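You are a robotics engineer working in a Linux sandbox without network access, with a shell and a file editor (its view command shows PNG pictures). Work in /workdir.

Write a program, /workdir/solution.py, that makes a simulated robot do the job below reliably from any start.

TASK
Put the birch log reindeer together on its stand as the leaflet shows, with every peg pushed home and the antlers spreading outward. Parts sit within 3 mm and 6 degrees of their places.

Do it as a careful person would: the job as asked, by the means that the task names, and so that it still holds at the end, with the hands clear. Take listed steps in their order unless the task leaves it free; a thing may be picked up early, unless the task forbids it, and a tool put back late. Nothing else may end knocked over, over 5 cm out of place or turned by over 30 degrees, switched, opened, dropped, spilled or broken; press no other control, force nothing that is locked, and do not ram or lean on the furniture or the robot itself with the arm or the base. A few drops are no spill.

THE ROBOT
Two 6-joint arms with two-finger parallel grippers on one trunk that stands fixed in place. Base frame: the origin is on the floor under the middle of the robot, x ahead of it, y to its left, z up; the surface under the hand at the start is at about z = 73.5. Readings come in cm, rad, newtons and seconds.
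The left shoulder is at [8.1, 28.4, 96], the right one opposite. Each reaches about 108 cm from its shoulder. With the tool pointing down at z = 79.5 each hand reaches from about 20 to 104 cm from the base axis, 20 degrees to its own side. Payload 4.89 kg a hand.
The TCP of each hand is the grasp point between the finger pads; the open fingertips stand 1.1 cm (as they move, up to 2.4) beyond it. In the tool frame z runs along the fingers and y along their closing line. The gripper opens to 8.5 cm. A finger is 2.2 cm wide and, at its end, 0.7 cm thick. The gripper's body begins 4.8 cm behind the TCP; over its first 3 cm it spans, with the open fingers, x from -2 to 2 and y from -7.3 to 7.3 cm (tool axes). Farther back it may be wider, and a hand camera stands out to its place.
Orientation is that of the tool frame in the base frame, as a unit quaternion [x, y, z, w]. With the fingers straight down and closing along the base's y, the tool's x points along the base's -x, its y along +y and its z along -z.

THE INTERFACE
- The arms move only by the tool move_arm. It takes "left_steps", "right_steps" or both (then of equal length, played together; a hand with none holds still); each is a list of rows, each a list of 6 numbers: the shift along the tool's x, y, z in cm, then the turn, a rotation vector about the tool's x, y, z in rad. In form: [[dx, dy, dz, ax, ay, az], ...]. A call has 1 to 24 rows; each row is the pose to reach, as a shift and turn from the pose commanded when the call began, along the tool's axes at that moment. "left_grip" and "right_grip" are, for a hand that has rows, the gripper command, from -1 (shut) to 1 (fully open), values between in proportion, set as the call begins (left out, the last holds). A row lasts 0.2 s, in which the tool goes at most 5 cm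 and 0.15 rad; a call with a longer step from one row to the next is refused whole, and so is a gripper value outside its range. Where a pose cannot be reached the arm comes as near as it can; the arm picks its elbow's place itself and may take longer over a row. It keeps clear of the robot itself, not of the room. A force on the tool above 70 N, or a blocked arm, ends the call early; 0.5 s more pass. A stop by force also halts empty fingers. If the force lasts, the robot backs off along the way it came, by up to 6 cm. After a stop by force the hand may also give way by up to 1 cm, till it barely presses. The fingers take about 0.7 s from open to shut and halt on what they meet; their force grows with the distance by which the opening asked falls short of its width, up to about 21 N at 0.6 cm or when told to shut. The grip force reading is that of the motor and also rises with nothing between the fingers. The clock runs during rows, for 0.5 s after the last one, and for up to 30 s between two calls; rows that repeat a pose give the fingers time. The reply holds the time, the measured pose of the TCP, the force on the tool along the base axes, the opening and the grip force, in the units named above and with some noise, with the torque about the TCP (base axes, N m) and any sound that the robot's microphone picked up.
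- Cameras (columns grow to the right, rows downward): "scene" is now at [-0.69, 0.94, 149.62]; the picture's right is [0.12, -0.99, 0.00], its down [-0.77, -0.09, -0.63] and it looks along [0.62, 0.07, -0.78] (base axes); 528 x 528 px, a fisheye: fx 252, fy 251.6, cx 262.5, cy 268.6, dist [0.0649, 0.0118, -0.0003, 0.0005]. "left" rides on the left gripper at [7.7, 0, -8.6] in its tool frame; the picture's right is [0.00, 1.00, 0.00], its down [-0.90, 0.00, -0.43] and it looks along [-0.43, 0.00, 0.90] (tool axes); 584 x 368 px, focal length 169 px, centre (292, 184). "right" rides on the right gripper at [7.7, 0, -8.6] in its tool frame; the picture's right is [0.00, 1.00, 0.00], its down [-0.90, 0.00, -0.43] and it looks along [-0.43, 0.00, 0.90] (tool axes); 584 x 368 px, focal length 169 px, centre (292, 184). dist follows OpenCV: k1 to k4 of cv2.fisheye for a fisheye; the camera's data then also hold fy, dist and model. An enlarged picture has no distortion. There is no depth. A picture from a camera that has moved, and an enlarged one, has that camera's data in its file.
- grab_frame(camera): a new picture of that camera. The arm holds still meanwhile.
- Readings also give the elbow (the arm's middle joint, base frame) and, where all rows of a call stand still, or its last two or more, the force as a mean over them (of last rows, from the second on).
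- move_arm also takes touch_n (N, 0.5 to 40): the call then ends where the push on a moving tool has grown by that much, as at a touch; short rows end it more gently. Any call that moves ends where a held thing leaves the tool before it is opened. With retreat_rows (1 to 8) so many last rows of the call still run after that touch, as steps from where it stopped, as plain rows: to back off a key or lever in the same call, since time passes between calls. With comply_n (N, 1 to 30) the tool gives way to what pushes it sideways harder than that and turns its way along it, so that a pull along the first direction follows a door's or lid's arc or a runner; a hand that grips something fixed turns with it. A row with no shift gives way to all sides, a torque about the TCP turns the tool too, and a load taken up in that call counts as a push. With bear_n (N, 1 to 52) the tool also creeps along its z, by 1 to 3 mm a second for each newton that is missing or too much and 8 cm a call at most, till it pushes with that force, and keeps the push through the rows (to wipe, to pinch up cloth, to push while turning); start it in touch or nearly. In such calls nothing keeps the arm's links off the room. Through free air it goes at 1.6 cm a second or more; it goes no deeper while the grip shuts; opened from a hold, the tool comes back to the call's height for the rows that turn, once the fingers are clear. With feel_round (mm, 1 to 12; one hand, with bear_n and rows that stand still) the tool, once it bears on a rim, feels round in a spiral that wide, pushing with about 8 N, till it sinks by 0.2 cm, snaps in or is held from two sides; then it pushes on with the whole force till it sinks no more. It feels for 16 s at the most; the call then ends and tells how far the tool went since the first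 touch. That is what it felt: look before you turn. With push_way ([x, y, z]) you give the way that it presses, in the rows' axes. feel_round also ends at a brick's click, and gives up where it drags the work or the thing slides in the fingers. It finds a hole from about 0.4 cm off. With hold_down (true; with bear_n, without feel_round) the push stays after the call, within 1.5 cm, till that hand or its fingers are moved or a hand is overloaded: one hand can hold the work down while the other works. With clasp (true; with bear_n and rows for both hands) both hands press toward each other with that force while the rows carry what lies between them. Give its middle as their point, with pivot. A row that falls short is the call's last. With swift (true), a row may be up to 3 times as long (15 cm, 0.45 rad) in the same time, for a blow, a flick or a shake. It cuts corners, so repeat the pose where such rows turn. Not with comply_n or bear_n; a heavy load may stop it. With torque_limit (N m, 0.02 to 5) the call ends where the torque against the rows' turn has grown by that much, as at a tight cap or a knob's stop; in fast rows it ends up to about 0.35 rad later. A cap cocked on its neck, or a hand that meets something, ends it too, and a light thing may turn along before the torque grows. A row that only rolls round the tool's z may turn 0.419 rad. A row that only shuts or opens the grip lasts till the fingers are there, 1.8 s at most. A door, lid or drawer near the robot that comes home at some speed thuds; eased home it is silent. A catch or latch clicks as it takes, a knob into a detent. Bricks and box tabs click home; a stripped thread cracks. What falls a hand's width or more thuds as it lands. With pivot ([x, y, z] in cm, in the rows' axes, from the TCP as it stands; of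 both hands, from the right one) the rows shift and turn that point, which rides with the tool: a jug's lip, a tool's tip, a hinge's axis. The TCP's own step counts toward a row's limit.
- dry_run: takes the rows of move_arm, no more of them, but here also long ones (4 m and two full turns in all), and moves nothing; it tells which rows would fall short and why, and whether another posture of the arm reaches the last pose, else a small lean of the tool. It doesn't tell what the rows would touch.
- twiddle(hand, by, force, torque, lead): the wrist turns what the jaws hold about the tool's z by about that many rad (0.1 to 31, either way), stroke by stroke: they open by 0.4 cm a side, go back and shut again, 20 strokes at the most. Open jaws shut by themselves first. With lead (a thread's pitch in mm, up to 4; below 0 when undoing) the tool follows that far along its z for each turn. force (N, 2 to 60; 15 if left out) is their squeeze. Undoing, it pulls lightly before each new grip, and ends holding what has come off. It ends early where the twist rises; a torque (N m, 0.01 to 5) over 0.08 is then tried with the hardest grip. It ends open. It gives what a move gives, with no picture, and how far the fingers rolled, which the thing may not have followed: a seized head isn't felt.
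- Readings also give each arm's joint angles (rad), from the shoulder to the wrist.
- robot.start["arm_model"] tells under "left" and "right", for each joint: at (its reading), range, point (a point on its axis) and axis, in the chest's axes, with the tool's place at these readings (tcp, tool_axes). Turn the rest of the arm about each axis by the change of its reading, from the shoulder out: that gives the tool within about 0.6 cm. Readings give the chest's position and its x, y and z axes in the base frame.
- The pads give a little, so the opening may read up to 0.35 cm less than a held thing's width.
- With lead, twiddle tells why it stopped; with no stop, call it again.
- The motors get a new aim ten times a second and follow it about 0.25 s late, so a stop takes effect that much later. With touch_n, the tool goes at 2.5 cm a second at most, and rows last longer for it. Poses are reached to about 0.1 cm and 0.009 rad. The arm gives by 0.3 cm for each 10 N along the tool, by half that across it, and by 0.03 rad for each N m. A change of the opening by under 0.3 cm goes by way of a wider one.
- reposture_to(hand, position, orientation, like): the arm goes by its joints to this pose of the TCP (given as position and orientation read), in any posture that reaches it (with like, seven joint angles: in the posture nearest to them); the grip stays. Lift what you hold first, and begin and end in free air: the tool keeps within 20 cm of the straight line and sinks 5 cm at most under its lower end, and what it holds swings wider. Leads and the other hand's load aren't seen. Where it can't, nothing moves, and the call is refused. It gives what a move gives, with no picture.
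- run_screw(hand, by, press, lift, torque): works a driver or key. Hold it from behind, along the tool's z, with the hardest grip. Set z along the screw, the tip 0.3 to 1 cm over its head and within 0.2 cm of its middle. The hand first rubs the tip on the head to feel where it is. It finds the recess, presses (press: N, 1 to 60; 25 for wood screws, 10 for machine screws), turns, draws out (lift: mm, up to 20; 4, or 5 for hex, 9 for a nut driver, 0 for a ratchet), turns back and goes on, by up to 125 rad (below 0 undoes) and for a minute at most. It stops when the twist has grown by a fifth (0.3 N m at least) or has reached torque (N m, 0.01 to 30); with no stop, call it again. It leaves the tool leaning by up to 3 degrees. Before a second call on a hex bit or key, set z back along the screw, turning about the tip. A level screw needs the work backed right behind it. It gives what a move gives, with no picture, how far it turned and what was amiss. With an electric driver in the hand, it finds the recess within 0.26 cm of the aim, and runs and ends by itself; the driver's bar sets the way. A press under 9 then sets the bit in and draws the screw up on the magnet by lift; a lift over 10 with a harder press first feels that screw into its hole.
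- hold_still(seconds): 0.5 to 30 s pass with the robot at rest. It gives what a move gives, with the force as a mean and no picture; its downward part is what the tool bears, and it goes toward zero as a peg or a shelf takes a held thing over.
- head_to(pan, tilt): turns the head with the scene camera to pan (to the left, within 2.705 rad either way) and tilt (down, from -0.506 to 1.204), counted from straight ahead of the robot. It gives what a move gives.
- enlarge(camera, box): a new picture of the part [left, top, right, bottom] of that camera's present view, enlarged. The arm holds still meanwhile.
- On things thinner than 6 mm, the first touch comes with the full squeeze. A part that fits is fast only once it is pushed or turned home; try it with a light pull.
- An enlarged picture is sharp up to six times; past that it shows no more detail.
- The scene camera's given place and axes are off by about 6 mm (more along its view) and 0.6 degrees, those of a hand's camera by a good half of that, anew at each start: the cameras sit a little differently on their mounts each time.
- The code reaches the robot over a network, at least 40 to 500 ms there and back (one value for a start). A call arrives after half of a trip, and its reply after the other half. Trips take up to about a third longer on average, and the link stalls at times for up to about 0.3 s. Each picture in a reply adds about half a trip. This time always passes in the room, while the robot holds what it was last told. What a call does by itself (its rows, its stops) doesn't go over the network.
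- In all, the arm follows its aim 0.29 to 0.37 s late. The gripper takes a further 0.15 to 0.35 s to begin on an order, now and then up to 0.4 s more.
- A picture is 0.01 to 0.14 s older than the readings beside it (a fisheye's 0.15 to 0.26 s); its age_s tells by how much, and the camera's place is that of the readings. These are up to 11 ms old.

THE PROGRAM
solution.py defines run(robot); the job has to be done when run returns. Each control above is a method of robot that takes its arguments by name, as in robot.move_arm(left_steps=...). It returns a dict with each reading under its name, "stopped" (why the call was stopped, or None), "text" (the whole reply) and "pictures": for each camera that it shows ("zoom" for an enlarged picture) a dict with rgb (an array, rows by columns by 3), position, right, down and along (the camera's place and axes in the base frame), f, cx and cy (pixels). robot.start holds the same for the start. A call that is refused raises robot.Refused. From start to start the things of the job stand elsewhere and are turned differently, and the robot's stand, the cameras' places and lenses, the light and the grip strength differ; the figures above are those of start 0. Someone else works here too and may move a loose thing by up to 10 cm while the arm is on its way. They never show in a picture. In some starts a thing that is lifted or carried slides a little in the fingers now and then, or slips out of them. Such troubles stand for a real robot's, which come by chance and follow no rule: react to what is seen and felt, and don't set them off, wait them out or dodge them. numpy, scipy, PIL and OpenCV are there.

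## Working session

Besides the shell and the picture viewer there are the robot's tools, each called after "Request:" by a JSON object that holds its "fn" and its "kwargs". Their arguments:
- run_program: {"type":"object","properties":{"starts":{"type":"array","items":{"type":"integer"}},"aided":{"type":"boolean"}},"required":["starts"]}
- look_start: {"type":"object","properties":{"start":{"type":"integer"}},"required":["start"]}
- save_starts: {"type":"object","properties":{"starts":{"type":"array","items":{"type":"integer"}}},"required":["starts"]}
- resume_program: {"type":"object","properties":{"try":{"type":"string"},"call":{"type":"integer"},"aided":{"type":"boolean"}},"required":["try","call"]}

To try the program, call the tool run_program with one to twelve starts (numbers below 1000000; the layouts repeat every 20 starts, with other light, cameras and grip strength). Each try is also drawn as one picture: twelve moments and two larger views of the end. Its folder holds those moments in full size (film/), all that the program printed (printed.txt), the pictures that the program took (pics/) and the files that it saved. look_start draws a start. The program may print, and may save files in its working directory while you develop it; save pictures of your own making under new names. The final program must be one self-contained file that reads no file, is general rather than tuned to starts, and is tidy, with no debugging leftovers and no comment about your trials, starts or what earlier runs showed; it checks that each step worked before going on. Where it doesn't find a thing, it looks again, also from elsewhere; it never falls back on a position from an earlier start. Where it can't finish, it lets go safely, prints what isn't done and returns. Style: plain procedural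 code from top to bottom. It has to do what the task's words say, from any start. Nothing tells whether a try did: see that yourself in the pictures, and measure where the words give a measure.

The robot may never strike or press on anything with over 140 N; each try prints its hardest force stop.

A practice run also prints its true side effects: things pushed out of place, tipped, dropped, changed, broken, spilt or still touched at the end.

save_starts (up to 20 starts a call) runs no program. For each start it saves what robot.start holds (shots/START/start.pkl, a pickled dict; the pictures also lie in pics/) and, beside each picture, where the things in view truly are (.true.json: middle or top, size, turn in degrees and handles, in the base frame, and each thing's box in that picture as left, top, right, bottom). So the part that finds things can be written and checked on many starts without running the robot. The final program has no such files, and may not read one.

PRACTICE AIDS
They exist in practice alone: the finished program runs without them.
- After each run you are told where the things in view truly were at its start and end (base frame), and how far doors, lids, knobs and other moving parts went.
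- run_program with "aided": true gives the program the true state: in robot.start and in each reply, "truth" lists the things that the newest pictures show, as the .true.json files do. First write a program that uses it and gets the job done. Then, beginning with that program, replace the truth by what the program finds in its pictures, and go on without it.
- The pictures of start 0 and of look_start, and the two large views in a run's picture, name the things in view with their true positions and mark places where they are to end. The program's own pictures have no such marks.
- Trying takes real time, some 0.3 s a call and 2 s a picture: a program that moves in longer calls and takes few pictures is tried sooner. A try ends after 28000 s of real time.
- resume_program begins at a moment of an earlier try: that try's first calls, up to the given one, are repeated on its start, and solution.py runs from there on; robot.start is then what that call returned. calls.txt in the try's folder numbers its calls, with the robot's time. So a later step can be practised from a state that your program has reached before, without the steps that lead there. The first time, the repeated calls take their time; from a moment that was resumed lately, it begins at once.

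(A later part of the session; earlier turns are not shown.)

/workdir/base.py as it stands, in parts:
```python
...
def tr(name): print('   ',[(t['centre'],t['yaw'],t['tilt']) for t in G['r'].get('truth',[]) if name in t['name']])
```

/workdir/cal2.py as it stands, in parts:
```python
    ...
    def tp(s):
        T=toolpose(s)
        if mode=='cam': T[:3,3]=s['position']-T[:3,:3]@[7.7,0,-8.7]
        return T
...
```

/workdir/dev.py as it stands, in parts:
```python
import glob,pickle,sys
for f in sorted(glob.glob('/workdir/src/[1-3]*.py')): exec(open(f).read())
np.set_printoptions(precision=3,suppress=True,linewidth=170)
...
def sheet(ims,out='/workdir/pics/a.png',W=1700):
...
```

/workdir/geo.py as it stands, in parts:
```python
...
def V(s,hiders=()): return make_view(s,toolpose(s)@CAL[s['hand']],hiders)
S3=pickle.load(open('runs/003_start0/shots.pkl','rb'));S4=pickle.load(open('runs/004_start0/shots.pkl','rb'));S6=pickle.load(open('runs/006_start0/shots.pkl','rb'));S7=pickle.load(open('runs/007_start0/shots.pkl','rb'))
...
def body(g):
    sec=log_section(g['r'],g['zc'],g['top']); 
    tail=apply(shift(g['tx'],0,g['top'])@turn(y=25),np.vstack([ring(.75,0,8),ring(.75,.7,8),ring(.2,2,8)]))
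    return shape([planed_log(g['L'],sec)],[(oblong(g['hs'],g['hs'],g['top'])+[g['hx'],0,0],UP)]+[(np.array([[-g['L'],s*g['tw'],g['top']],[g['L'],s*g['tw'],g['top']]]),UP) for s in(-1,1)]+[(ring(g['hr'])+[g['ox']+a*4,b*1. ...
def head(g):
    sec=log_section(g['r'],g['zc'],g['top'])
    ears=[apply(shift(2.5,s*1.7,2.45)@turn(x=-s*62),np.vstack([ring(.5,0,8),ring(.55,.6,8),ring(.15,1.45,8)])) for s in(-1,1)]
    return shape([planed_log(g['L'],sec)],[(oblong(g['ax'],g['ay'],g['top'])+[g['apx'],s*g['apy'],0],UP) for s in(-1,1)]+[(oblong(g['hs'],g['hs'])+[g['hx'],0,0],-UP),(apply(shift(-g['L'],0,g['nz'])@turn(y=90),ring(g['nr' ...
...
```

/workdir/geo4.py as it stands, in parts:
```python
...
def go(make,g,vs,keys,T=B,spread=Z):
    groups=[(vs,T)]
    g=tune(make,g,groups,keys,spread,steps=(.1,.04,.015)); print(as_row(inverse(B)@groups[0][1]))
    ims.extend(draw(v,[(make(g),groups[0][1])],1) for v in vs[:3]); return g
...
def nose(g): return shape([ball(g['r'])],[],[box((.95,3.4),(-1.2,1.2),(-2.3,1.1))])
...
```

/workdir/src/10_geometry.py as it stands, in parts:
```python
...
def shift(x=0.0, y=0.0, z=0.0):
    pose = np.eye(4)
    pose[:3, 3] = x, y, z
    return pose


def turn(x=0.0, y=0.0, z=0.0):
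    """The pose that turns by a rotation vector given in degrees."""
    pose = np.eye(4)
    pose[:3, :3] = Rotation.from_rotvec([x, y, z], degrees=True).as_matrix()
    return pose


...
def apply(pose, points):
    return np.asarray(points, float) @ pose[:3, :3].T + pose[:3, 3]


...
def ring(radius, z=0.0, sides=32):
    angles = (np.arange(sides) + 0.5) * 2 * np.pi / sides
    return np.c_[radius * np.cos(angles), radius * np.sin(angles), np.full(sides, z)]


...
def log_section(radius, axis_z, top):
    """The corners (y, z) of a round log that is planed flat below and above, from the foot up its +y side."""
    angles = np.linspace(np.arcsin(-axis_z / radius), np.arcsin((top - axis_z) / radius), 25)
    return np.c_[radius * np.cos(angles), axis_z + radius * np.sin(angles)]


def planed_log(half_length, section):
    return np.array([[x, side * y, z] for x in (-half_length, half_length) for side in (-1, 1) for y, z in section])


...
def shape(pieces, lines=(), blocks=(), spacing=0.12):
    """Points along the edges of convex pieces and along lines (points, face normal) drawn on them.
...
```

View /workdir/pics/a.png

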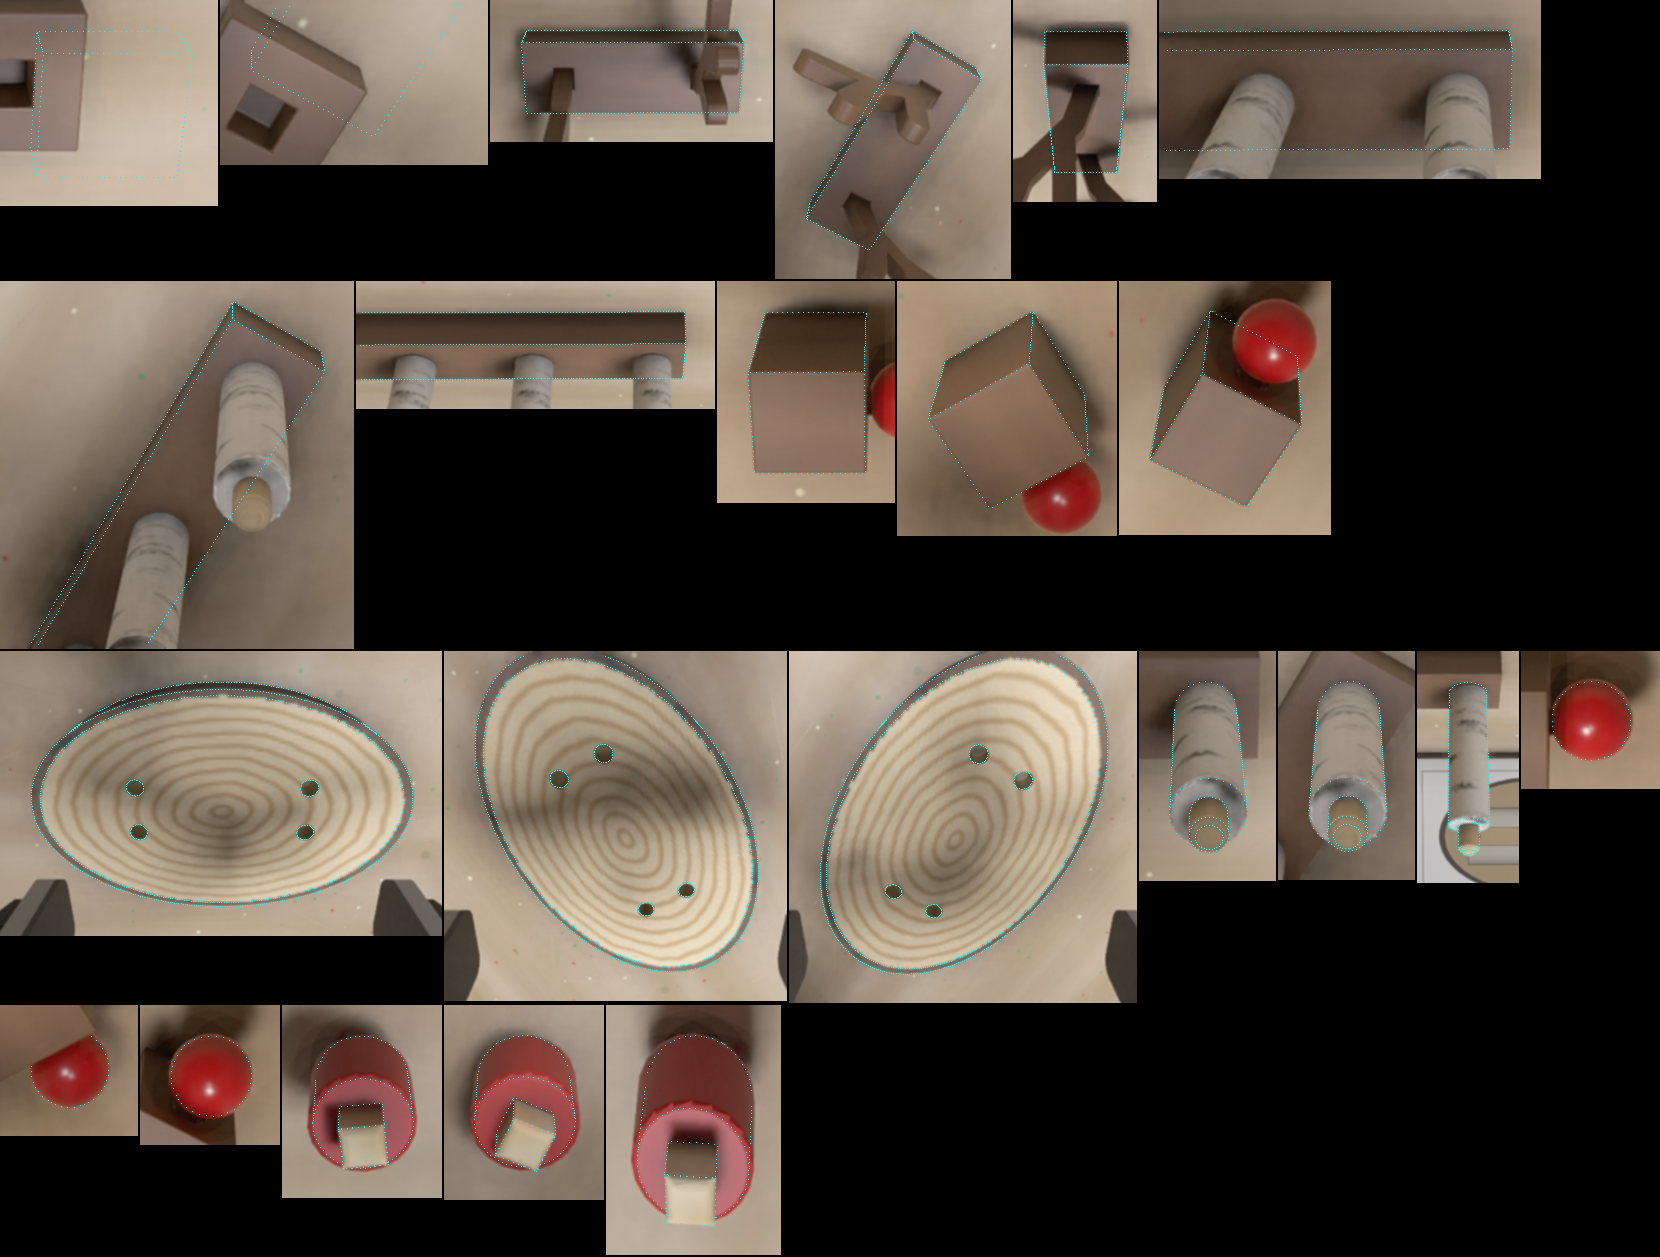

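```bash
cd /workdir && cp -r src src_old && sed -i 's#/workdir/src/#/workdir/src_old/#' dev.py && cat > geo5.py <<'E'
exec(open('geo4.py').read().split("K=[")[0])
K=['x0','x1','y0','y1','z']
go(bx,dict(x0=14.1,x1=16.9,y0=-8.4,y1=-5.6,z=1.3),[V(S3[12]),V(S3[13])],K)
def ear(g): 
    c=np.vstack([ring(g['r0'],0,16),ring(g['r1'],g['z1'],16),ring(g['r2'],g['z2'],16)])
    return shape([apply(shift(g['x'],s*g['y'],g['z'])@turn(x=-s*g['a']*57.3)@turn(y=g['b']*57.3),c) for s in(-1,1)],[],[planed_log(3.1,log_section(2,1.65,3.3))])
g=dict(L=3.1,r=2.0,zc=1.65,top=3.3,hs=.48,hx=.5,ax=.37,ay=.38,apx=1.53,apy=.63,nz=1.41,nr=.32,tw=.91)
vs=[V(S7[11]),V(S3[17]),V(S3[18]),V(S3[19]),V(S4[19]),V(S4[20])]
T,sc=fit(head(g),shift(46.3,27.2,74.4)@turn(z=121),vs,(1,1,0,0,0,5)); print(sc)
go(ear,dict(r0=.35,r1=.48,z1=.5,r2=.1,z2=1.45,x=2.5,y=1.65,z=2.45,a=1.08,b=0),vs,['x','y','z','a','b','r0','r1','z1','r2','z2'],T)
def tail(g): 
    c=np.vstack([ring(g['r0'],0,16),ring(g['r1'],g['z1'],16),ring(g['r2'],g['z2'],16)])
    return shape([apply(shift(g['x'],0,g['z'])@turn(y=g['b']*57.3),c)],[],[planed_log(6.25,log_section(2.7,1.9,4.4))])
g=dict(L=6.25,r=2.7,zc=1.9,top=4.4,hs=.47,hx=-4.3,hr=.43,ox=0,tx=5.7,tw=.82)
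vs=[V(S7[5]),V(S3[14]),V(S3[15]),V(S3[16]),V(S4[18])]
T,sc=fit(body(g),shift(55.55,41.6,74.4)@turn(z=66),vs,(1,1,0,0,0,5)); print(sc)
go(tail,dict(r0=.5,r1=.62,z1=.7,r2=.1,z2=2.1,x=5.7,z=4.2,b=.5),vs,['x','z','b','r0','r1','z1','r2','z2'],T)
sheet(ims)
E
python geo5.py | grep -v '^0.1 \|^0.04 '
```

```text
0.015 0.3169106364901233 {'x0': 14.1, 'x1': 16.5, 'y0': -8.46, 'y1': -6.315, 'z': 1.355}
[ 0.  0.  0. -0. -0.  0.]
0.578484404018909
0.015 0.7487501115921594 {'r0': 0.175, 'r1': 0.48, 'z1': 0.5, 'r2': 0.1, 'z2': 1.435, 'x': 2.515, 'y': 1.65, 'z': 2.395, 'a': 1.04, 'b': -0.015}
[-17.208   3.769  -0.      0.      0.     -2.603]
0.6932787308504813
0.015 0.6470313818284015 {'r0': 0.67, 'r1': 0.66, 'z1': 0.66, 'r2': 0.0, 'z2': 2.09, 'x': 5.82, 'z': 4.54, 'b': 0.58}
[-31.61   12.939   0.      0.      0.      2.723]
```

View /workdir/pics/a.png

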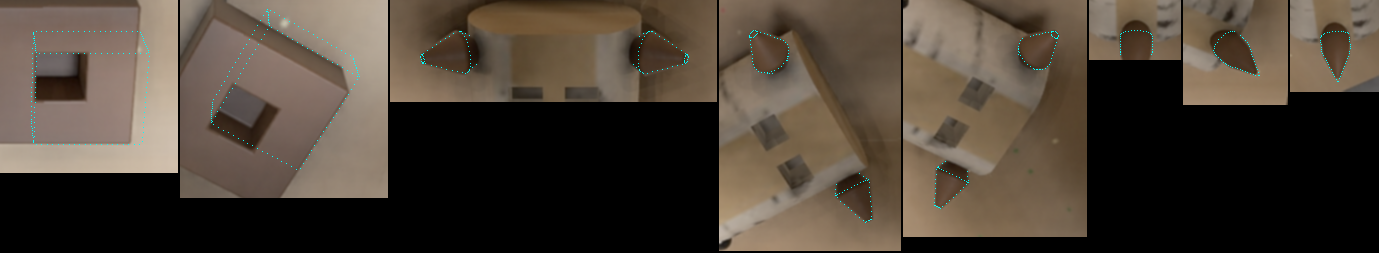

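```bash
cd /workdir && cat > src/10_geometry.py <<'E'
"""Puts the birch log reindeer together on its stand: legs, body, neck, head, antlers, nose.

The head camera finds the things on the board. The hand cameras are calibrated on the stand's holes and then
place each part by fitting its outline to their pictures. One hand carries a part while the other watches from
the side, so that peg and hole are lined up by sight before the peg is pushed home.

Lengths are in cm, angles in degrees unless said otherwise, and poses are 4 x 4 matrices.
"""
from itertools import product
from types import SimpleNamespace

import cv2
import numpy as np
from scipy.ndimage import maximum_filter
from scipy.optimize import least_squares
from scipy.spatial import ConvexHull
from scipy.spatial.transform import Rotation

# ---------------------------------------------------------------- poses

UP = np.array([0.0, 0.0, 1.0])


def shift(x=0.0, y=0.0, z=0.0):
    pose = np.eye(4)
    pose[:3, 3] = x, y, z
    return pose


def turn(x=0.0, y=0.0, z=0.0):
    """The pose that turns by a rotation vector."""
    pose = np.eye(4)
    pose[:3, :3] = cv2.Rodrigues(np.radians([x, y, z]))[0]
    return pose


def inverse(pose):
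    back = np.eye(4)
    back[:3, :3] = pose[:3, :3].T
    back[:3, 3] = -pose[:3, :3].T @ pose[:3, 3]
    return back


def apply(pose, points):
    return np.asarray(points, float) @ pose[:3, :3].T + pose[:3, 3]


def as_row(pose):
    """A pose as its shift and its rotation vector in rad."""
    return np.r_[pose[:3, 3], Rotation.from_matrix(pose[:3, :3]).as_rotvec()]


def from_row(row):
    return shift(*row[:3]) @ turn(*np.degrees(row[3:]))


def placed_at(pose, point):
    moved = pose.copy()
    moved[:3, 3] = point
    return moved


def nudged(pose, change):
    """A pose shifted and turned about its own origin by a row, along the axes of the frame it is given in."""
    return placed_at(from_row(change) @ pose, pose[:3, 3] + change[:3])


def change_between(start, end):
    """The row by which one pose has to be nudged to become another."""
    return np.r_[end[:3, 3] - start[:3, 3], as_row(end @ inverse(start))[3:]]


def apart(a, b):
    """How far two poses differ: (cm, degrees)."""
    cosine = (np.trace(a[:3, :3].T @ b[:3, :3]) - 1) / 2
    return np.linalg.norm(a[:3, 3] - b[:3, 3]), np.degrees(np.arccos(np.clip(cosine, -1, 1)))


def unit(vectors):
    return vectors / np.maximum(np.linalg.norm(vectors, axis=-1, keepdims=True), 1e-9)


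def angle_between(a, b):
    return np.degrees(np.arccos(np.clip(unit(a) @ unit(b), -1, 1)))


def righting(way, to):
    """The least turn that brings one direction to another."""
    axis = np.cross(way, to)
    return turn(*angle_between(way, to) * (unit(axis) if np.linalg.norm(axis) > 1e-6 else np.array([1.0, 0.0, 0.0])))


# ---------------------------------------------------------------- shapes: convex solids and drawn lines


def box(x, y, z):
    return np.array(list(product(x, y, z)), float)


def ring(radius, z=0.0, sides=32):
    angles = (np.arange(sides) + 0.5) * 2 * np.pi / sides
    return np.c_[radius * np.cos(angles), radius * np.sin(angles), np.full(sides, z)]


def oblong(half_x, half_y, z=0.0):
    return np.array([[-half_x, -half_y, z], [half_x, -half_y, z], [half_x, half_y, z], [-half_x, half_y, z]])


def turned_wood(*profile, sides=32):
    """A round piece from its radii and heights."""
    return np.vstack([ring(radius, z, sides) for radius, z in profile])


def solid(points):
    """A convex solid as its face planes and a ball around it."""
    middle = (points.min(axis=0) + points.max(axis=0)) / 2
    return {"planes": np.unique(np.round(ConvexHull(points).equations, 4), axis=0), "middle": middle,
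            "radius": np.linalg.norm(points - middle, axis=1).max()}


def height_over(piece, points):
    """How far points lie outside a solid at least; below 0 inside it."""
    return (points @ piece["planes"][:, :3].T + piece["planes"][:, 3]).max(axis=1)


def hull_edges(points):
    """The edges of a convex piece: their ends and the normals of the two faces that meet there."""
    hull = ConvexHull(points)
    normals = hull.equations[:, :3]
    return [(*points[np.delete(hull.simplices[i], k)], normals[i], normals[j])
            for i, neighbours in enumerate(hull.neighbors) for k, j in enumerate(neighbours)
            if j > i and normals[i] @ normals[j] < 0.99999]


def edge_samples(edges, spacing):
    """Rows of place, direction, the two face normals and length, spread along edges."""
    samples = []
    for a, b, first, second in edges:
        length = np.linalg.norm(b - a)
        count = max(1, round(length / spacing))
        places = a + np.outer((np.arange(count) + 0.5) / count, b - a)
        samples.append(np.c_[places, np.tile(np.r_[(b - a) / length, first, second, length / count], (count, 1))])
    return np.vstack(samples)


def shape(pieces, lines=(), spacing=0.12):
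    """A thing made of convex pieces, with lines (points, face normal) drawn on them, as points along its edges."""
    solids = [solid(points) for points in pieces]
    drawn = [(a, b, normal, normal) for points, normal in lines
             for a, b in (zip(points, np.roll(points, -1, axis=0)) if len(points) > 2 else [points])]
    samples = edge_samples([edge for points in pieces for edge in hull_edges(points)] + drawn, spacing)
    points, first, second = samples[:, 0:3], samples[:, 6:9], samples[:, 9:12]
    probes = points[np.unique(np.round(points / (3 * spacing)), axis=0, return_index=True)[1]]
    bend = (first * second).sum(axis=1)

    def filled(offset):
        return np.any([height_over(piece, points + offset) < 0 for piece in solids], axis=0)

    flush = filled(0.03 * unit(first - 2 * second)) | filled(0.03 * unit(second - 2 * first))
    keep = ~(flush & (np.abs(bend) < 0.9) & ~filled(0.03 * first) & ~filled(0.03 * second))
    corners = np.vstack(pieces)
    return {"points": points[keep], "along": samples[keep, 3:6], "first": first[keep], "second": second[keep],
            "sharp": ((bend < 0.9) | (bend > 0.999999))[keep], "length": samples[keep, 12], "solids": solids,
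            "probes": np.vstack([probes, corners]), "corners": corners, **solid(corners)}


def hidden(points, eye, form):
    """Which points lie behind a shape, as seen from the eye; all in the shape's frame."""
    behind = np.zeros(len(points), bool)
    rays = eye - points
    ways = unit(rays)
    for piece in form["solids"]:
        near = np.flatnonzero(np.linalg.norm(np.cross(ways, piece["middle"] - eye), axis=1) < piece["radius"])
        if len(near):
            height = points[near] @ piece["planes"][:, :3].T + piece["planes"][:, 3] + 0.015
            slope = rays[near] @ piece["planes"][:, :3].T
            slope[np.abs(slope) < 1e-9] = 1e-9
            enters = np.where(slope < 0, -height / slope, 0.0).max(axis=1).clip(min=0.0)
            leaves = np.where(slope > 0, -height / slope, 1.0).min(axis=1).clip(max=1.0)
            behind[near] |= leaves > enters
    return behind


def covered(points, eye, bodies):
    """Which points lie behind one of the bodies (shape, pose), as seen from the eye."""
    behind = np.zeros(len(points), bool)
    ways = unit(points - eye)
    for form, pose in bodies:
        near = np.linalg.norm(np.cross(ways, apply(pose, form["middle"]) - eye), axis=1) < form["radius"]
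        if near.any():
            back = inverse(pose)
            behind[near] |= hidden(apply(back, points[near]), apply(back, eye), form)
    return behind


def room_for_points(points, form, most):
    """The gap between points and a shape, in the shape's frame; no more than most is told."""
    for piece in form["solids"]:
        near = points[np.linalg.norm(points - piece["middle"], axis=1) < piece["radius"] + max(most, 0)]
        if len(near):
            most = min(most, height_over(piece, near).min())
    return most


def room_between(movers, bodies, most=2.0):
    """The least gap between two lists of bodies (shape, pose); no more than most is told."""
    for (form, pose), (other, its_pose) in product(movers, bodies):
        relative = inverse(its_pose) @ pose
        if height_over(other, apply(relative, [form["middle"]]))[0] < form["radius"] + most:
            most = room_for_points(apply(relative, form["probes"]), other, most)
            most = room_for_points(apply(inverse(relative), other["probes"]), form, most)
    return most
E
cat > src/20_parts.py <<'E'


# ---------------------------------------------------------------- the kit
# The board's frame lies on its top under the stand, with x toward the reindeer's tail. A part's frame lies on
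# the face that meets its host, and every part goes in along its own -z.

DOWN = turn(y=180)
TABLE_HEIGHT, BOARD_THICKNESS, STAND_HEIGHT = 73.5, 0.9, 2.0
LEG_HOLES = np.array([[-4, 1.15, 0], [4, 1.15, 0], [-4, -1.15, 0], [4, -1.15, 0]], float)


def square_peg(half_x, half_y, foot, tip, chamfer=0.08):
    shoulder = tip - chamfer * np.sign(tip - foot)
    return np.vstack([oblong(half_x, half_y, foot), oblong(half_x, half_y, shoulder),
                      oblong(half_x - chamfer, half_y - chamfer, tip)])


def planed_log(half_length, radius, axis, top):
    """A round log along x that is planed flat below and above."""
    angles = np.linspace(np.arcsin(-axis / radius), np.arcsin((top - axis) / radius), 17)
    return np.array([[x, side * radius * np.cos(angle), axis + radius * np.sin(angle)]
                     for x in (-half_length, half_length) for side in (-1, 1) for angle in angles])


def strip(half_length, half_width, z):
    """The borders of the bare wood along a log's flat."""
    return [(box((-half_length, half_length), [y], [z]), UP if z else -UP) for y in (-half_width, half_width)]


def board_shape():
    slab = box((-44, 44), (-22, 35.5), (-BOARD_THICKNESS, 0))
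    leg_rack, antler_rack = box((16.1, 33.9), (5.6, 8.4), (0, 1.6)), box((24, 32), (-8.4, -5.6), (0, 1.4))
    neck_holder, nose_block = box((14.6, 17.4), (-8.4, -5.6), (0, 1.4)), box((-31, -28.6), (-8.2, -5.8), (0, 3.4))
    return shape([slab, leg_rack, antler_rack, neck_holder, nose_block], spacing=0.3)


def leaflet_shape():
    """The leaning card with its prop, from the middle of its lower front edge."""
    return shape([np.vstack([box((-21, 21), (0, 19.3), [0]), box((-21, 21), (14, 15), [26.5])])], spacing=0.3)


def stand_shape():
    disc = turned_wood((1, -STAND_HEIGHT), (1, 0), sides=48) * [8.92, 5.59, 1]
    bark = ring(1, sides=48) * [8.5, 5.32, 1]
    return shape([disc], [(bark, UP)] + [(ring(0.41) + hole, UP) for hole in LEG_HOLES])


def leg_shape():
    pegs = turned_wood((0.27, -1.07), (0.39, -0.95), (0.39, 6.95), (0.27, 7.07), sides=24)
    return shape([turned_wood((0.8, 0), (0.8, 6), sides=24), pegs])


def body_shape():
    tail = apply(shift(5.82, 0, 4.54) @ turn(y=33), turned_wood((0.4, -0.4), (0.67, 0), (0.66, 0.66), (0.05, 2.05), sides=16))
    holes = [(oblong(0.47, 0.47, 4.4) + [-4.3, 0, 0], UP)] + [(ring(0.43) + hole, -UP) for hole in LEG_HOLES]
    return shape([planed_log(6.25, 2.7, 1.9, 4.4), tail], holes + strip(6.25, 0.82, 4.4))


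def neck_shape():
    barrel = turned_wood((1.15, 0), (1.15, 2.3))
    return shape([barrel, square_peg(0.45, 0.45, 0, -1.03), square_peg(0.45, 0.45, 2.3, 3.33)], spacing=0.08)


def head_shape():
    ear = turned_wood((0.18, 0), (0.48, 0.5), (0.1, 1.44), sides=16)
    ears = [apply(shift(2.5, side * 1.65, 2.4) @ turn(x=-60 * side), ear) for side in (-1, 1)]
    holes = [(oblong(0.37, 0.38, 3.3) + [1.53, side * 0.63, 0], UP) for side in (-1, 1)]
    holes += [(oblong(0.48, 0.48) + [0.5, 0, 0], -UP),
              (apply(shift(-3.1, 0, 1.41) @ turn(y=90), ring(0.32)), np.array([-1.0, 0.0, 0.0]))]
    return shape([planed_log(3.1, 2.0, 1.65, 3.3)] + ears, holes + strip(3.1, 0.91, 3.3) + strip(3.1, 0.91, 0))


def antler_shape():
    """Flat in y, spreading toward x."""

    def tine(*ends):
        return np.array([[x + a, y, z + b] for x, z in ends for a, b, _ in ring(0.39, sides=12) for y in (-0.3, 0.3)])

    fork, crown = (0.375, 1.75), (1.875, 3.5)
    stem = np.vstack([oblong(0.4, 0.3), tine(fork)])
    return shape([square_peg(0.35, 0.3, 0, -0.98), stem, tine(fork, crown), tine((0.68, 2.3), (0.465, 4.65)),
                  tine(crown, (2.575, 6.15)), tine(crown, (3.98, 4.25))], spacing=0.08)


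def nose_shape():
    ball = turned_wood(*[(0.87 * np.cos(a), 0.87 + 0.87 * np.sin(a)) for a in np.linspace(-1.5, 1.5, 13)], sides=24)
    return shape([ball, turned_wood((0.28, 0.3), (0.28, -1.42), (0.2, -1.52), sides=24)], spacing=0.08)


def spins(count):
    return [turn(z=360 * step / count) for step in range(count)]


def with_flips(turns, length):
    return turns + [shift(z=length) @ DOWN @ each for each in turns]


def resting_poses(form, middle, alike):
    """The poses over a floor in which a shape with this centre of mass stays put, the upright one first."""
    planes = form["planes"]
    heights = -(planes[:, :3] @ middle + planes[:, 3])
    rests, downs = [], []
    for i in np.argsort(planes[:, 2]):
        down = planes[i, :3]
        stable = height_over(form, np.array([middle + heights[i] * down]))[0] < 0.003
        if stable and all(angle_between(down, each[:3, :3] @ known) > 14 for known in downs for each in alike):
            downs.append(down)
            rests.append(shift(z=heights[i]) @ righting(down, -UP) @ shift(*-middle))
    return rests


def kind(form, tint, middle, alike, peg=0.0, grips=()):
    """A sort of thing.

    alike are the turns that leave it looking the same, and peg is how deep it goes into its host. A grip is a
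    tool pose on the part, the part's width there, how far the fingertips reach past it, and a rank.
    """
    middle = np.array(middle, float)
    return SimpleNamespace(form=form, tint=tint, middle=middle, alike=alike, peg=peg, grips=list(grips),
                           rests=resting_poses(form, middle, alike))


def kit():
    """The sorts of things on the board."""
    leg_grips = [(spin @ shift(z=z) @ DOWN, 1.6, 1.3, 0.0) for spin in spins(24)[:12] for z in (4.9, 1.1)]
    body_grips = [(shift(x, 0, 1.9) @ DOWN, 5.4, 1.1, abs(x)) for x in (0, -1.5, 1.5)]
    neck_grips = [(spin @ shift(z=z) @ DOWN, 2.3, 0.85, abs(z - 1.15)) for spin in spins(24)[:12] for z in (1.15, 0.75, 1.55)]
    head_grips = [(shift(0.2, 0, 1.65) @ DOWN, 4.0, 1.1, 0.0), (shift(z=1.65) @ turn(z=90) @ DOWN, 6.2, 1.1, 1.0)]
    antler_grips = [(shift(1.1, 0, 3.1) @ DOWN, 0.6, 1.3, 0.0), (shift(0.2, 0, 0.9) @ turn(z=90) @ DOWN, 0.8, 0.5, 2.0)]
    nose_grips = [(spin @ shift(z=1.3) @ DOWN, 1.74, 0.9, 0.0) for spin in spins(24)[:12]]
    return {
        "board": kind(board_shape(), "dark", (0, 0, 0), spins(1)),
        "leaflet": kind(leaflet_shape(), "bark", (0, 9, 8), spins(1)),
        "stand": kind(stand_shape(), "dark", (0, 0, -1), spins(2)),
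        "leg": kind(leg_shape(), "bark", (0, 0, 3), with_flips(spins(24), 6), 1.07, leg_grips),
        "body": kind(body_shape(), "bark", (0, 0, 2.1), spins(1), 1.07, body_grips),
        "neck": kind(neck_shape(), "red", (0, 0, 1.15), with_flips(spins(4), 2.3), 1.03, neck_grips),
        "head": kind(head_shape(), "bark", (0, 0, 1.65), spins(1), 1.03, head_grips),
        "antler": kind(antler_shape(), "dark", (1.3, 0, 2.9), spins(1), 0.98, antler_grips),
        "nose": kind(nose_shape(), "red", (0, 0, 0.75), spins(24), 1.52, nose_grips),
    }


def leaflet_steps():
    """The parts in the leaflet's order: (name, sort, host, seat on the host, seat in the board's holders)."""
    steps = [(f"leg {i + 1}", "leg", "stand", shift(*hole), shift(17.5 + 5 * i, 7, 1.6)) for i, hole in enumerate(LEG_HOLES)]
    return steps + [
        ("body", "body", "stand", shift(z=6.0), None),
        ("neck", "neck", "body", shift(-4.3, 0, 4.4), None),
        ("head", "head", "neck", shift(-0.5, 0, 2.3), None),
        ("first antler", "antler", "head", shift(1.53, 0.63, 3.3) @ turn(z=90), shift(30.5, -7, 1.2) @ turn(z=90)),
        ("second antler", "antler", "head", shift(1.53, -0.63, 3.3) @ turn(z=-90), shift(25.5, -7, 1.2) @ turn(z=-90)),
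        ("nose", "nose", "head", shift(-3.1, 0, 1.41) @ turn(y=-90), shift(-31.08, -7, 2.38) @ turn(y=-90)),
    ]
E
cat > src/30_vision.py <<'E'


# ---------------------------------------------------------------- outlines in pictures
# A view holds a camera's pose, focal length, centre and size, the bodies that stand in its sight, and its image.
# The poses fitted in a view are given in the frame of its carrier: the base, or the tool that holds the part.


def project(view, points):
    """Pixel places (column, row) of points in a view."""
    local = apply(inverse(view["pose"]), points)
    return local[..., :2] / np.maximum(local[..., 2:], 0.1) * view["f"] + view["centre"]


def in_frame(view, places, border=4):
    return np.all((places > border) & (places < view["size"] - 1 - border), axis=-1)


def read_pixels(image, places):
    places = np.asarray(places, np.float32)
    return cv2.remap(image, places[..., 0], places[..., 1], cv2.INTER_LINEAR, borderMode=cv2.BORDER_REPLICATE)


def outline(form, pose, view):
    """The visible edge points of a shape in its own frame, the way across each edge and the length it stands for."""
    eye = apply(inverse(pose), view["pose"][:3, 3])
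    sight = unit(eye - form["points"])
    first, second = (sight * form["first"]).sum(axis=1), (sight * form["second"]).sum(axis=1)
    keep = np.flatnonzero(np.where(form["sharp"], np.maximum(first, second) > 0.05, first * second < 0))
    keep = keep[in_frame(view, project(view, apply(pose, form["points"][keep])))]
    keep = keep[~hidden(form["points"][keep], eye, form)]
    keep = keep[~covered(apply(pose, form["points"][keep]), view["pose"][:3, 3], view["hiders"])]
    across = np.cross(form["along"][keep], sight[keep])
    length = form["length"][keep] * np.linalg.norm(across, axis=1)
    rounded = np.cross(np.cross(sight[keep], form["first"][keep] + form["second"][keep]), sight[keep])
    return form["points"][keep], unit(np.where(form["sharp"][keep, None], across, rounded)), length


def edge_normals(view, points, across):
    """Pixel places of edge points, the unit normals of the edges there, and pixels per cm along these."""
    places = project(view, points)
    tangents = np.cross(unit(points - view["pose"][:3, 3]), across)
    normals = unit(project(view, points + 0.01 * tangents) - places)[:, ::-1] * [1, -1]
    scale = ((project(view, points + 0.01 * across) - places) * normals).sum(axis=1) / 0.01
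    return places, normals * np.sign(scale)[:, None], np.abs(scale)


def edge_strength(change):
    """How strong an edge is from the relative change of colour over it; hue counts more than shade."""
    shade = change.mean(axis=-1)
    return np.hypot(shade, 2.5 * np.linalg.norm(change - shade[..., None], axis=-1))


def clearness(strength):
    return strength ** 2 / (strength ** 2 + 0.05 ** 2)


def edges_near(view, places, normals, reach):
    """Edges in the picture along the normals: their distances in pixels and how clear they are (0 to 1)."""
    steps = np.arange(-reach - 2, reach + 3, dtype=float)
    profiles = read_pixels(view["image"], places[:, None] + steps[None, :, None] * normals[:, None])
    strength = edge_strength((profiles[:, 2:] - profiles[:, :-2]) / 2 / (cv2.blur(profiles, (7, 1))[:, 1:-1] + 12))
    before, here, after = strength[:, :-2], strength[:, 1:-1], strength[:, 2:]
    peak = (here >= before) & (here > after)
    distance = steps[2:-2] + np.where(peak, 0.5 * (after - before) / np.maximum(2 * here - before - after, 1e-6), 0)
    return distance, np.where(peak, clearness(here), 0.0)


def edge_equations(form, pose, view, slack):
    """For each visible edge point: the way to its edge, a weight, the edge's support, its length and the Jacobian."""
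    carrier = view["carrier"]
    points, across, length = outline(form, carrier @ pose, view)
    if len(points) < 3:
        return np.zeros((0, 10))
    points, across = apply(pose, points), across @ pose[:3, :3].T
    places, normals, scale = edge_normals(view, apply(carrier, points), across @ carrier[:3, :3].T)
    width = np.maximum(slack * scale, 1.0)[:, None]
    distance, clear = edges_near(view, places, normals, int(min(2.5 * np.median(width), 60)) + 1)
    support = clear * np.exp(-0.5 * (distance / width) ** 2)
    offset = (support ** 2 * distance).sum(axis=1) / ((support ** 2).sum(axis=1) + 1e-12) / scale
    best = support.max(axis=1)
    weight = best * length / 0.3 * (scale / width[:, 0]) ** 2
    return np.c_[offset, weight, best, length, across, np.cross(points - pose[:3, 3], across)]


def fit(form, guess, views, spread, slack=0.3):
    """The pose near a guess at which a shape's outline lies on the views' edges, and how well it does (0 to 1).

    spread is how far the guess may be off: three shifts and three turns. slack is how far from the outline
    edges are looked for at first.
    """
    firmness = np.diag(1 / np.maximum(np.r_[spread[:3], np.radians(spread[3:])], 1e-5) ** 2)
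    pose = guess
    while True:
        for _ in range(3):
            terms = np.vstack([edge_equations(form, pose, view, slack) for view in views])
            if len(terms) < 12:
                return guess, 0.0
            (offset, weight, support, length), jacobian = terms[:, :4].T, terms[:, 4:]
            normal = jacobian.T @ (weight[:, None] * jacobian) + firmness
            pull = jacobian.T @ (weight * offset) - firmness @ change_between(guess, pose)
            pose = nudged(pose, np.linalg.solve(normal, pull))
        if slack <= 0.031:
            return pose, support @ length / length.sum()
        slack = max(0.03, slack * 0.6)


def best_fit(form, guesses, views, spread, slack=0.3):
    return max((fit(form, guess, views, spread, slack) for guess in guesses), key=lambda found: found[1])


def edge_maps(view, point, cell):
    """A view coarsened to about two pixels a cell, with maps of how clear an edge is for eight normals."""
    depth = apply(inverse(view["pose"]), point)[2]
    scale = min(1.0, 2.5 / cell * depth / view["f"])
    image = cv2.resize(view["image"], None, fx=scale, fy=scale, interpolation=cv2.INTER_AREA)
    level = cv2.blur(image, (5, 5)) + 12
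    along_x, along_y = (cv2.Sobel(image, -1, *order, scale=1 / 8) / level for order in ((1, 0), (0, 1)))
    strength = np.array([edge_strength(along_x * np.cos(a) + along_y * np.sin(a)) for a in np.arange(8) * np.pi / 8])
    strongest = strength.max(axis=0) + 1e-6
    maps = clearness(strongest) * (strength / strongest) ** 6
    maps = np.array([cv2.GaussianBlur(cv2.dilate(each, np.ones((3, 3))), (0, 0), 0.8) for each in maps])
    return dict(view, f=view["f"] * scale, centre=(view["centre"] + 0.5) * scale - 0.5,
                size=np.array(image.shape[1::-1])), maps


def slide_outlines(form, poses, view, reach, cell, count):
    """Slides each pose about on its level to where its outline meets the most edges; gives the best few."""
    coarse, maps = edge_maps(view, poses[0][:3, 3], cell)
    span = np.arange(-reach, reach + cell / 2, cell)
    offsets = box(span, span, [0])
    ranked = []
    for pose in poses:
        points, across, length = outline(form, pose, dict(coarse, hiders=[]))
        if len(points) < 12:
            continue
        sample = np.searchsorted(np.cumsum(length), (np.arange(100) + 0.5) / 100 * length.sum())
        points = apply(pose, points[sample])
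        normals = edge_normals(coarse, points, across[sample] @ pose[:3, :3].T)[1]
        layers = np.round(np.arctan2(normals[:, 1], normals[:, 0]) / (np.pi / 8)).astype(int) % 8
        places = project(coarse, offsets[:, None] + points)
        columns, rows = np.moveaxis(np.clip(np.round(places), 0, coarse["size"] - 1).astype(int), -1, 0)
        scores = (maps[layers, rows, columns] * in_frame(coarse, places, 0)).mean(axis=1)
        ranked.append((scores.max(), shift(*offsets[scores.argmax()]) @ pose))
    return [pose for _, pose in sorted(ranked, key=lambda entry: -entry[0])[:count]]


def tinted_spots(view, floor, tint, size):
    """Places around a floor frame where the picture differs from the ground by a tint, the likeliest first."""
    cell = 0.4
    xs, ys = np.arange(-56, 56, cell), np.arange(-30, 42, cell)
    grid = apply(floor, box(xs, ys, [0.05]))
    places = project(view, grid)
    colours = read_pixels(view["image"], places.reshape(len(xs), len(ys), 2))
    ground = cv2.medianBlur(colours.clip(0, 255).astype(np.uint8), 45)
    red, green, blue = np.moveaxis(np.log((colours + 8) / (ground + 8.0)), -1, 0)
    likeness = {"bark": np.minimum(np.minimum((blue - red) / 0.25, (blue + 0.1) / 0.3), (red + 0.45) / 0.2),
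                "red": (red - green - 0.15) / 0.4, "dark": -(red + 0.25) / 0.4}[tint].clip(0, 1)
    known = (covered(grid, view["pose"][:3, 3], view["hiders"]) | ~in_frame(view, places)).reshape(likeness.shape)
    likeness[maximum_filter(known, 3)] = 0
    likeness = cv2.GaussianBlur(likeness, (0, 0), size / cell / 3)
    peaks = np.flatnonzero((likeness == maximum_filter(likeness, int(2 * size / cell))) & (likeness > 0.08))
    return grid[peaks[np.argsort(-likeness.ravel()[peaks])]]
E
cat > dev2.py <<'E'
import glob,pickle,sys,time,json
for f in sorted(glob.glob('/workdir/src/*.py')): exec(compile(open(f).read(),f,'exec'))
np.set_printoptions(precision=3,suppress=True,linewidth=170)
from PIL import Image, ImageDraw
def draw(view,items,scale=1.5,crop=True,text=''):
    im=np.clip(view['image'],0,255); allp=[]
    im=(255*(im/255)**0.7).astype(np.uint8)
    im=cv2.resize(im,None,fx=scale,fy=scale,interpolation=cv2.INTER_CUBIC)
    for form,pose in items:
        T=view['carrier']@pose; p,_,_=outline(form,T,view)
        if not len(p): continue
        uv=(project(view,apply(T,p))+.5)*scale-.5; allp.append(uv)
        for u in uv: cv2.rectangle(im,(int(round(u[0])),int(round(u[1]))),(int(round(u[0]))+(scale>1.6),int(round(u[1]))+(scale>1.6)),(0,255,255),-1)
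    if crop and allp:
        a=np.vstack(allp); l,t=np.maximum(a.min(0)-30,0).astype(int); r,b=(a.max(0)+30).astype(int); im=im[t:b,l:r].copy()
    if text: cv2.putText(im,text,(2,12),0,.42,(255,255,0))
    return im
def sheet(ims,out='/workdir/pics/a.png',W=1700):
    x=y=h=0; pos=[]
    for im in ims:
        if x+im.shape[1]>W and x: x=0;y+=h;h=0
        pos.append((x,y)); x+=im.shape[1]+2; h=max(h,im.shape[0]+2)
    M=np.zeros((y+h,max(p[0]+i.shape[1] for p,i in zip(pos,ims)),3),np.uint8)
    for (x,y),im in zip(pos,ims): M[y:y+im.shape[0],x:x+im.shape[1]]=im
    Image.fromarray(M).save(out)
def rawview(s):
    T=shift(*s['position']); T[:3,:3]=Rotation.from_matrix(np.c_[s['right'],s['down'],s['along']]).as_matrix()
    return dict(image=cv2.GaussianBlur(s['rgb'].astype(np.float32),(0,0),.9),pose=T,f=s['f'],centre=np.array([s['cx'],s['cy']])-.5,size=np.array(s['rgb'].shape[1::-1]),hiders=[],carrier=np.eye(4))
def truth(n):
    T={}
    for c in ('scene','left','right'):
        for t in json.load(open(f'/workdir/shots/{n%20}/pics/000_{c}.true.json'))['things']: T[t['name'].split()[-1]]=t
    return T
E
cat > t1.py <<'E'
exec(open('dev2.py').read())
t=time.time(); K=kit(); print(time.time()-t)
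for n,k in K.items(): print(n,len(k.form['points']),len(k.form['probes']),[len(s['planes']) for s in k.form['solids']],[(np.round(r[2,:3],2).tolist()) for r in k.rests])
ims=[]
for n in range(10):
    sh=pickle.load(open(f'runs/008_start{n}/shots.pkl','rb')); tr=truth(n)
    v=rawview(sh[1]); 
    s=.6; v=dict(v,image=cv2.resize(v['image'],None,fx=s,fy=s,interpolation=cv2.INTER_AREA),f=v['f']*s,centre=(v['centre']+.5)*s-.5); v['size']=np.array(v['image'].shape[1::-1])
    t=time.time()
    c=slide_outlines(K['stand'].form,[shift(48,0,76.4)@turn(z=a) for a in range(-180,0,10)],v,30,.6,3)
    S,sc=best_fit(K['stand'].form,c,[v],(2,2,0,0,0,10),.6)
    c=slide_outlines(K['board'].form,[S@shift(z=-2)@turn(z=a+b) for a in(0,180) for b in(-6,-3,0,3,6)],v,12,.6,3)
    B,sb=best_fit(K['board'].form,c,[v],(2,2,0,0,0,10),.6)
    c=slide_outlines(K['leaflet'].form,[B@shift(0,16,0)@turn(z=b) for b in range(-15,16,3)],v,10,.6,3)
    L,sl=best_fit(K['leaflet'].form,c,[v],(2,2,0,0,0,10),.6)
    print(n,tr['stand']['centre'],as_row(S),'%.2f'%sc,as_row(inverse(S)@B)[[0,1,5]],'%.2f'%sb,as_row(inverse(S)@L)[[0,1,5]],'%.2f'%sl,'%.1fs'%(time.time()-t))
    if n<6: ims.append(draw(v,[(K['stand'].form,S),(K['board'].form,B),(K['leaflet'].form,L)],1.7,False))
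sheet(ims)
E
python t1.py
```

```text
0.8850955963134766
board 2608 892 [6, 6, 6, 6, 6] [[0.0, 0.0, 1.0], [1.0, 0.0, 0.0], [0.0, -1.0, 0.0], [0.0, 1.0, 0.0], [-1.0, 0.0, 0.0], [-0.03, 0.0, -1.0]]
leaflet 1072 376 [6] [[0.0, 0.0, 1.0], [1.0, 0.0, 0.0], [-1.0, 0.0, 0.0], [0.0, -0.99, -0.16], [0.0, 0.88, -0.47]]
stand 2086 746 [50] [[0.0, 0.0, 1.0], [1.0, 0.0, 0.0], [0.0, 1.0, 0.0], [0.0, 0.0, -1.0]]
leg 2928 552 [26, 74] [[0.0, 0.0, 1.0], [0.26, 0.97, -0.0]]
body 4422 1468 [36, 50] [[0.0, 0.0, 1.0], [0.0, 0.75, 0.66], [0.0, -0.75, 0.66], [0.0, 0.89, 0.46], [0.0, -0.89, 0.46], [-0.99, 0.0, 0.12], [1.0, 0.0, 0.0], [0.0, 0.93, -0.38], [0.0, -0.93, -0.38], [0.0, -0.81, -0.59], [0.0, 0.81, -0.59], [0.14, 0.0, -0.99]]
neck 1312 508 [34, 10, 10] [[0.0, 0.0, 1.0], [0.0, -1.0, 0.0], [0.38, 0.92, 0.0], [-0.71, 0.71, 0.0]]
head 2564 798 [36, 34, 34] [[0.0, 0.0, 1.0], [0.0, 0.61, 0.79], [0.0, -0.61, 0.79], [0.0, 0.85, 0.52], [0.0, -0.85, 0.52], [1.0, 0.0, 0.0], [-1.0, 0.0, 0.0], [0.22, -0.89, -0.4], [0.22, 0.89, -0.4], [0.0, 0.0, -1.0]]
antler 1050 568 [10, 11, 16, 16, 16, 16] [[-0.78, 0.0, 0.63], [0.0, -1.0, 0.0], [0.0, 1.0, 0.0], [0.99, 0.0, -0.1], [-0.8, 0.0, -0.59]]
nose 2064 638 [290, 50] [[0.0, 0.0, 1.0], [0.48, 0.84, 0.26], [0.24, 0.9, -0.36], [0.21, -0.79, -0.58], [0.64, 0.0, -0.76], [0.43, 0.0, -0.9], [-0.14, -0.14, -0.98]]
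0 [42.5, 10.0, 75.4] [41.515  9.86  76.4   -0.     0.    -1.564] 0.72 [-0.784 -0.51   0.001] 0.62 [ 0.482 15.664 -0.004] 0.55 4.9s
1 [42.5, 0.0, 75.4] [43.205  0.455 76.4   -0.     0.    -1.579] 0.82 [-0.004 -0.008  0.004] 0.65 [ 0.01  16.395  0.002] 0.75 5.1s
2 [47.5, -5.0, 75.4] [48.311 -5.151 76.4   -0.     0.    -1.573] 0.83 [-0.12   0.038 -0.001] 0.66 [-0.01  16.498 -0.004] 0.76 6.3s
3 [47.5, -5.0, 75.4] [46.262 -4.097 76.4   -0.     0.    -1.577] 0.77 [0.085 0.094 0.006] 0.63 [-0.14  16.11   0.007] 0.89 5.0s
4 [42.6, 5.0, 75.4] [42.636  4.9   76.4   -0.     0.    -1.577] 0.81 [ 0.498 -0.087  0.006] 0.58 [ 0.383 16.647  0.005] 0.61 6.6s
5 [47.6, 5.0, 75.4] [46.588  4.023 76.4   -0.     0.    -1.589] 0.76 [-0.444  0.133  0.002] 0.64 [-0.088 16.141 -0.001] 0.89 6.5s
6 [42.5, 5.0, 75.4] [42.565  4.72  76.4   -0.     0.    -1.574] 0.82 [ 0.569 -0.019  0.001] 0.60 [ 0.444 16.552  0.007] 0.70 6.8s
7 [42.5, 10.0, 75.4] [43.154 10.197 76.4   -0.     0.    -1.555] 0.80 [-0.068  0.143 -0.01 ] 0.73 [ 0.125 16.296 -0.006] 0.91 6.9s
8 [42.6, 5.0, 75.4] [41.794  4.885 76.4   -0.     0.    -1.571] 0.79 [-0.172  0.053 -0.001] 0.67 [ 0.056 16.003  0.003] 0.71 7.2s
9 [42.5, 0.0, 75.4] [42.057 -0.203 76.4   -0.     0.    -1.564] 0.71 [-0.634 -0.518  0.002] 0.57 [-0.303 15.712  0.004] 0.56 6.2s
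```

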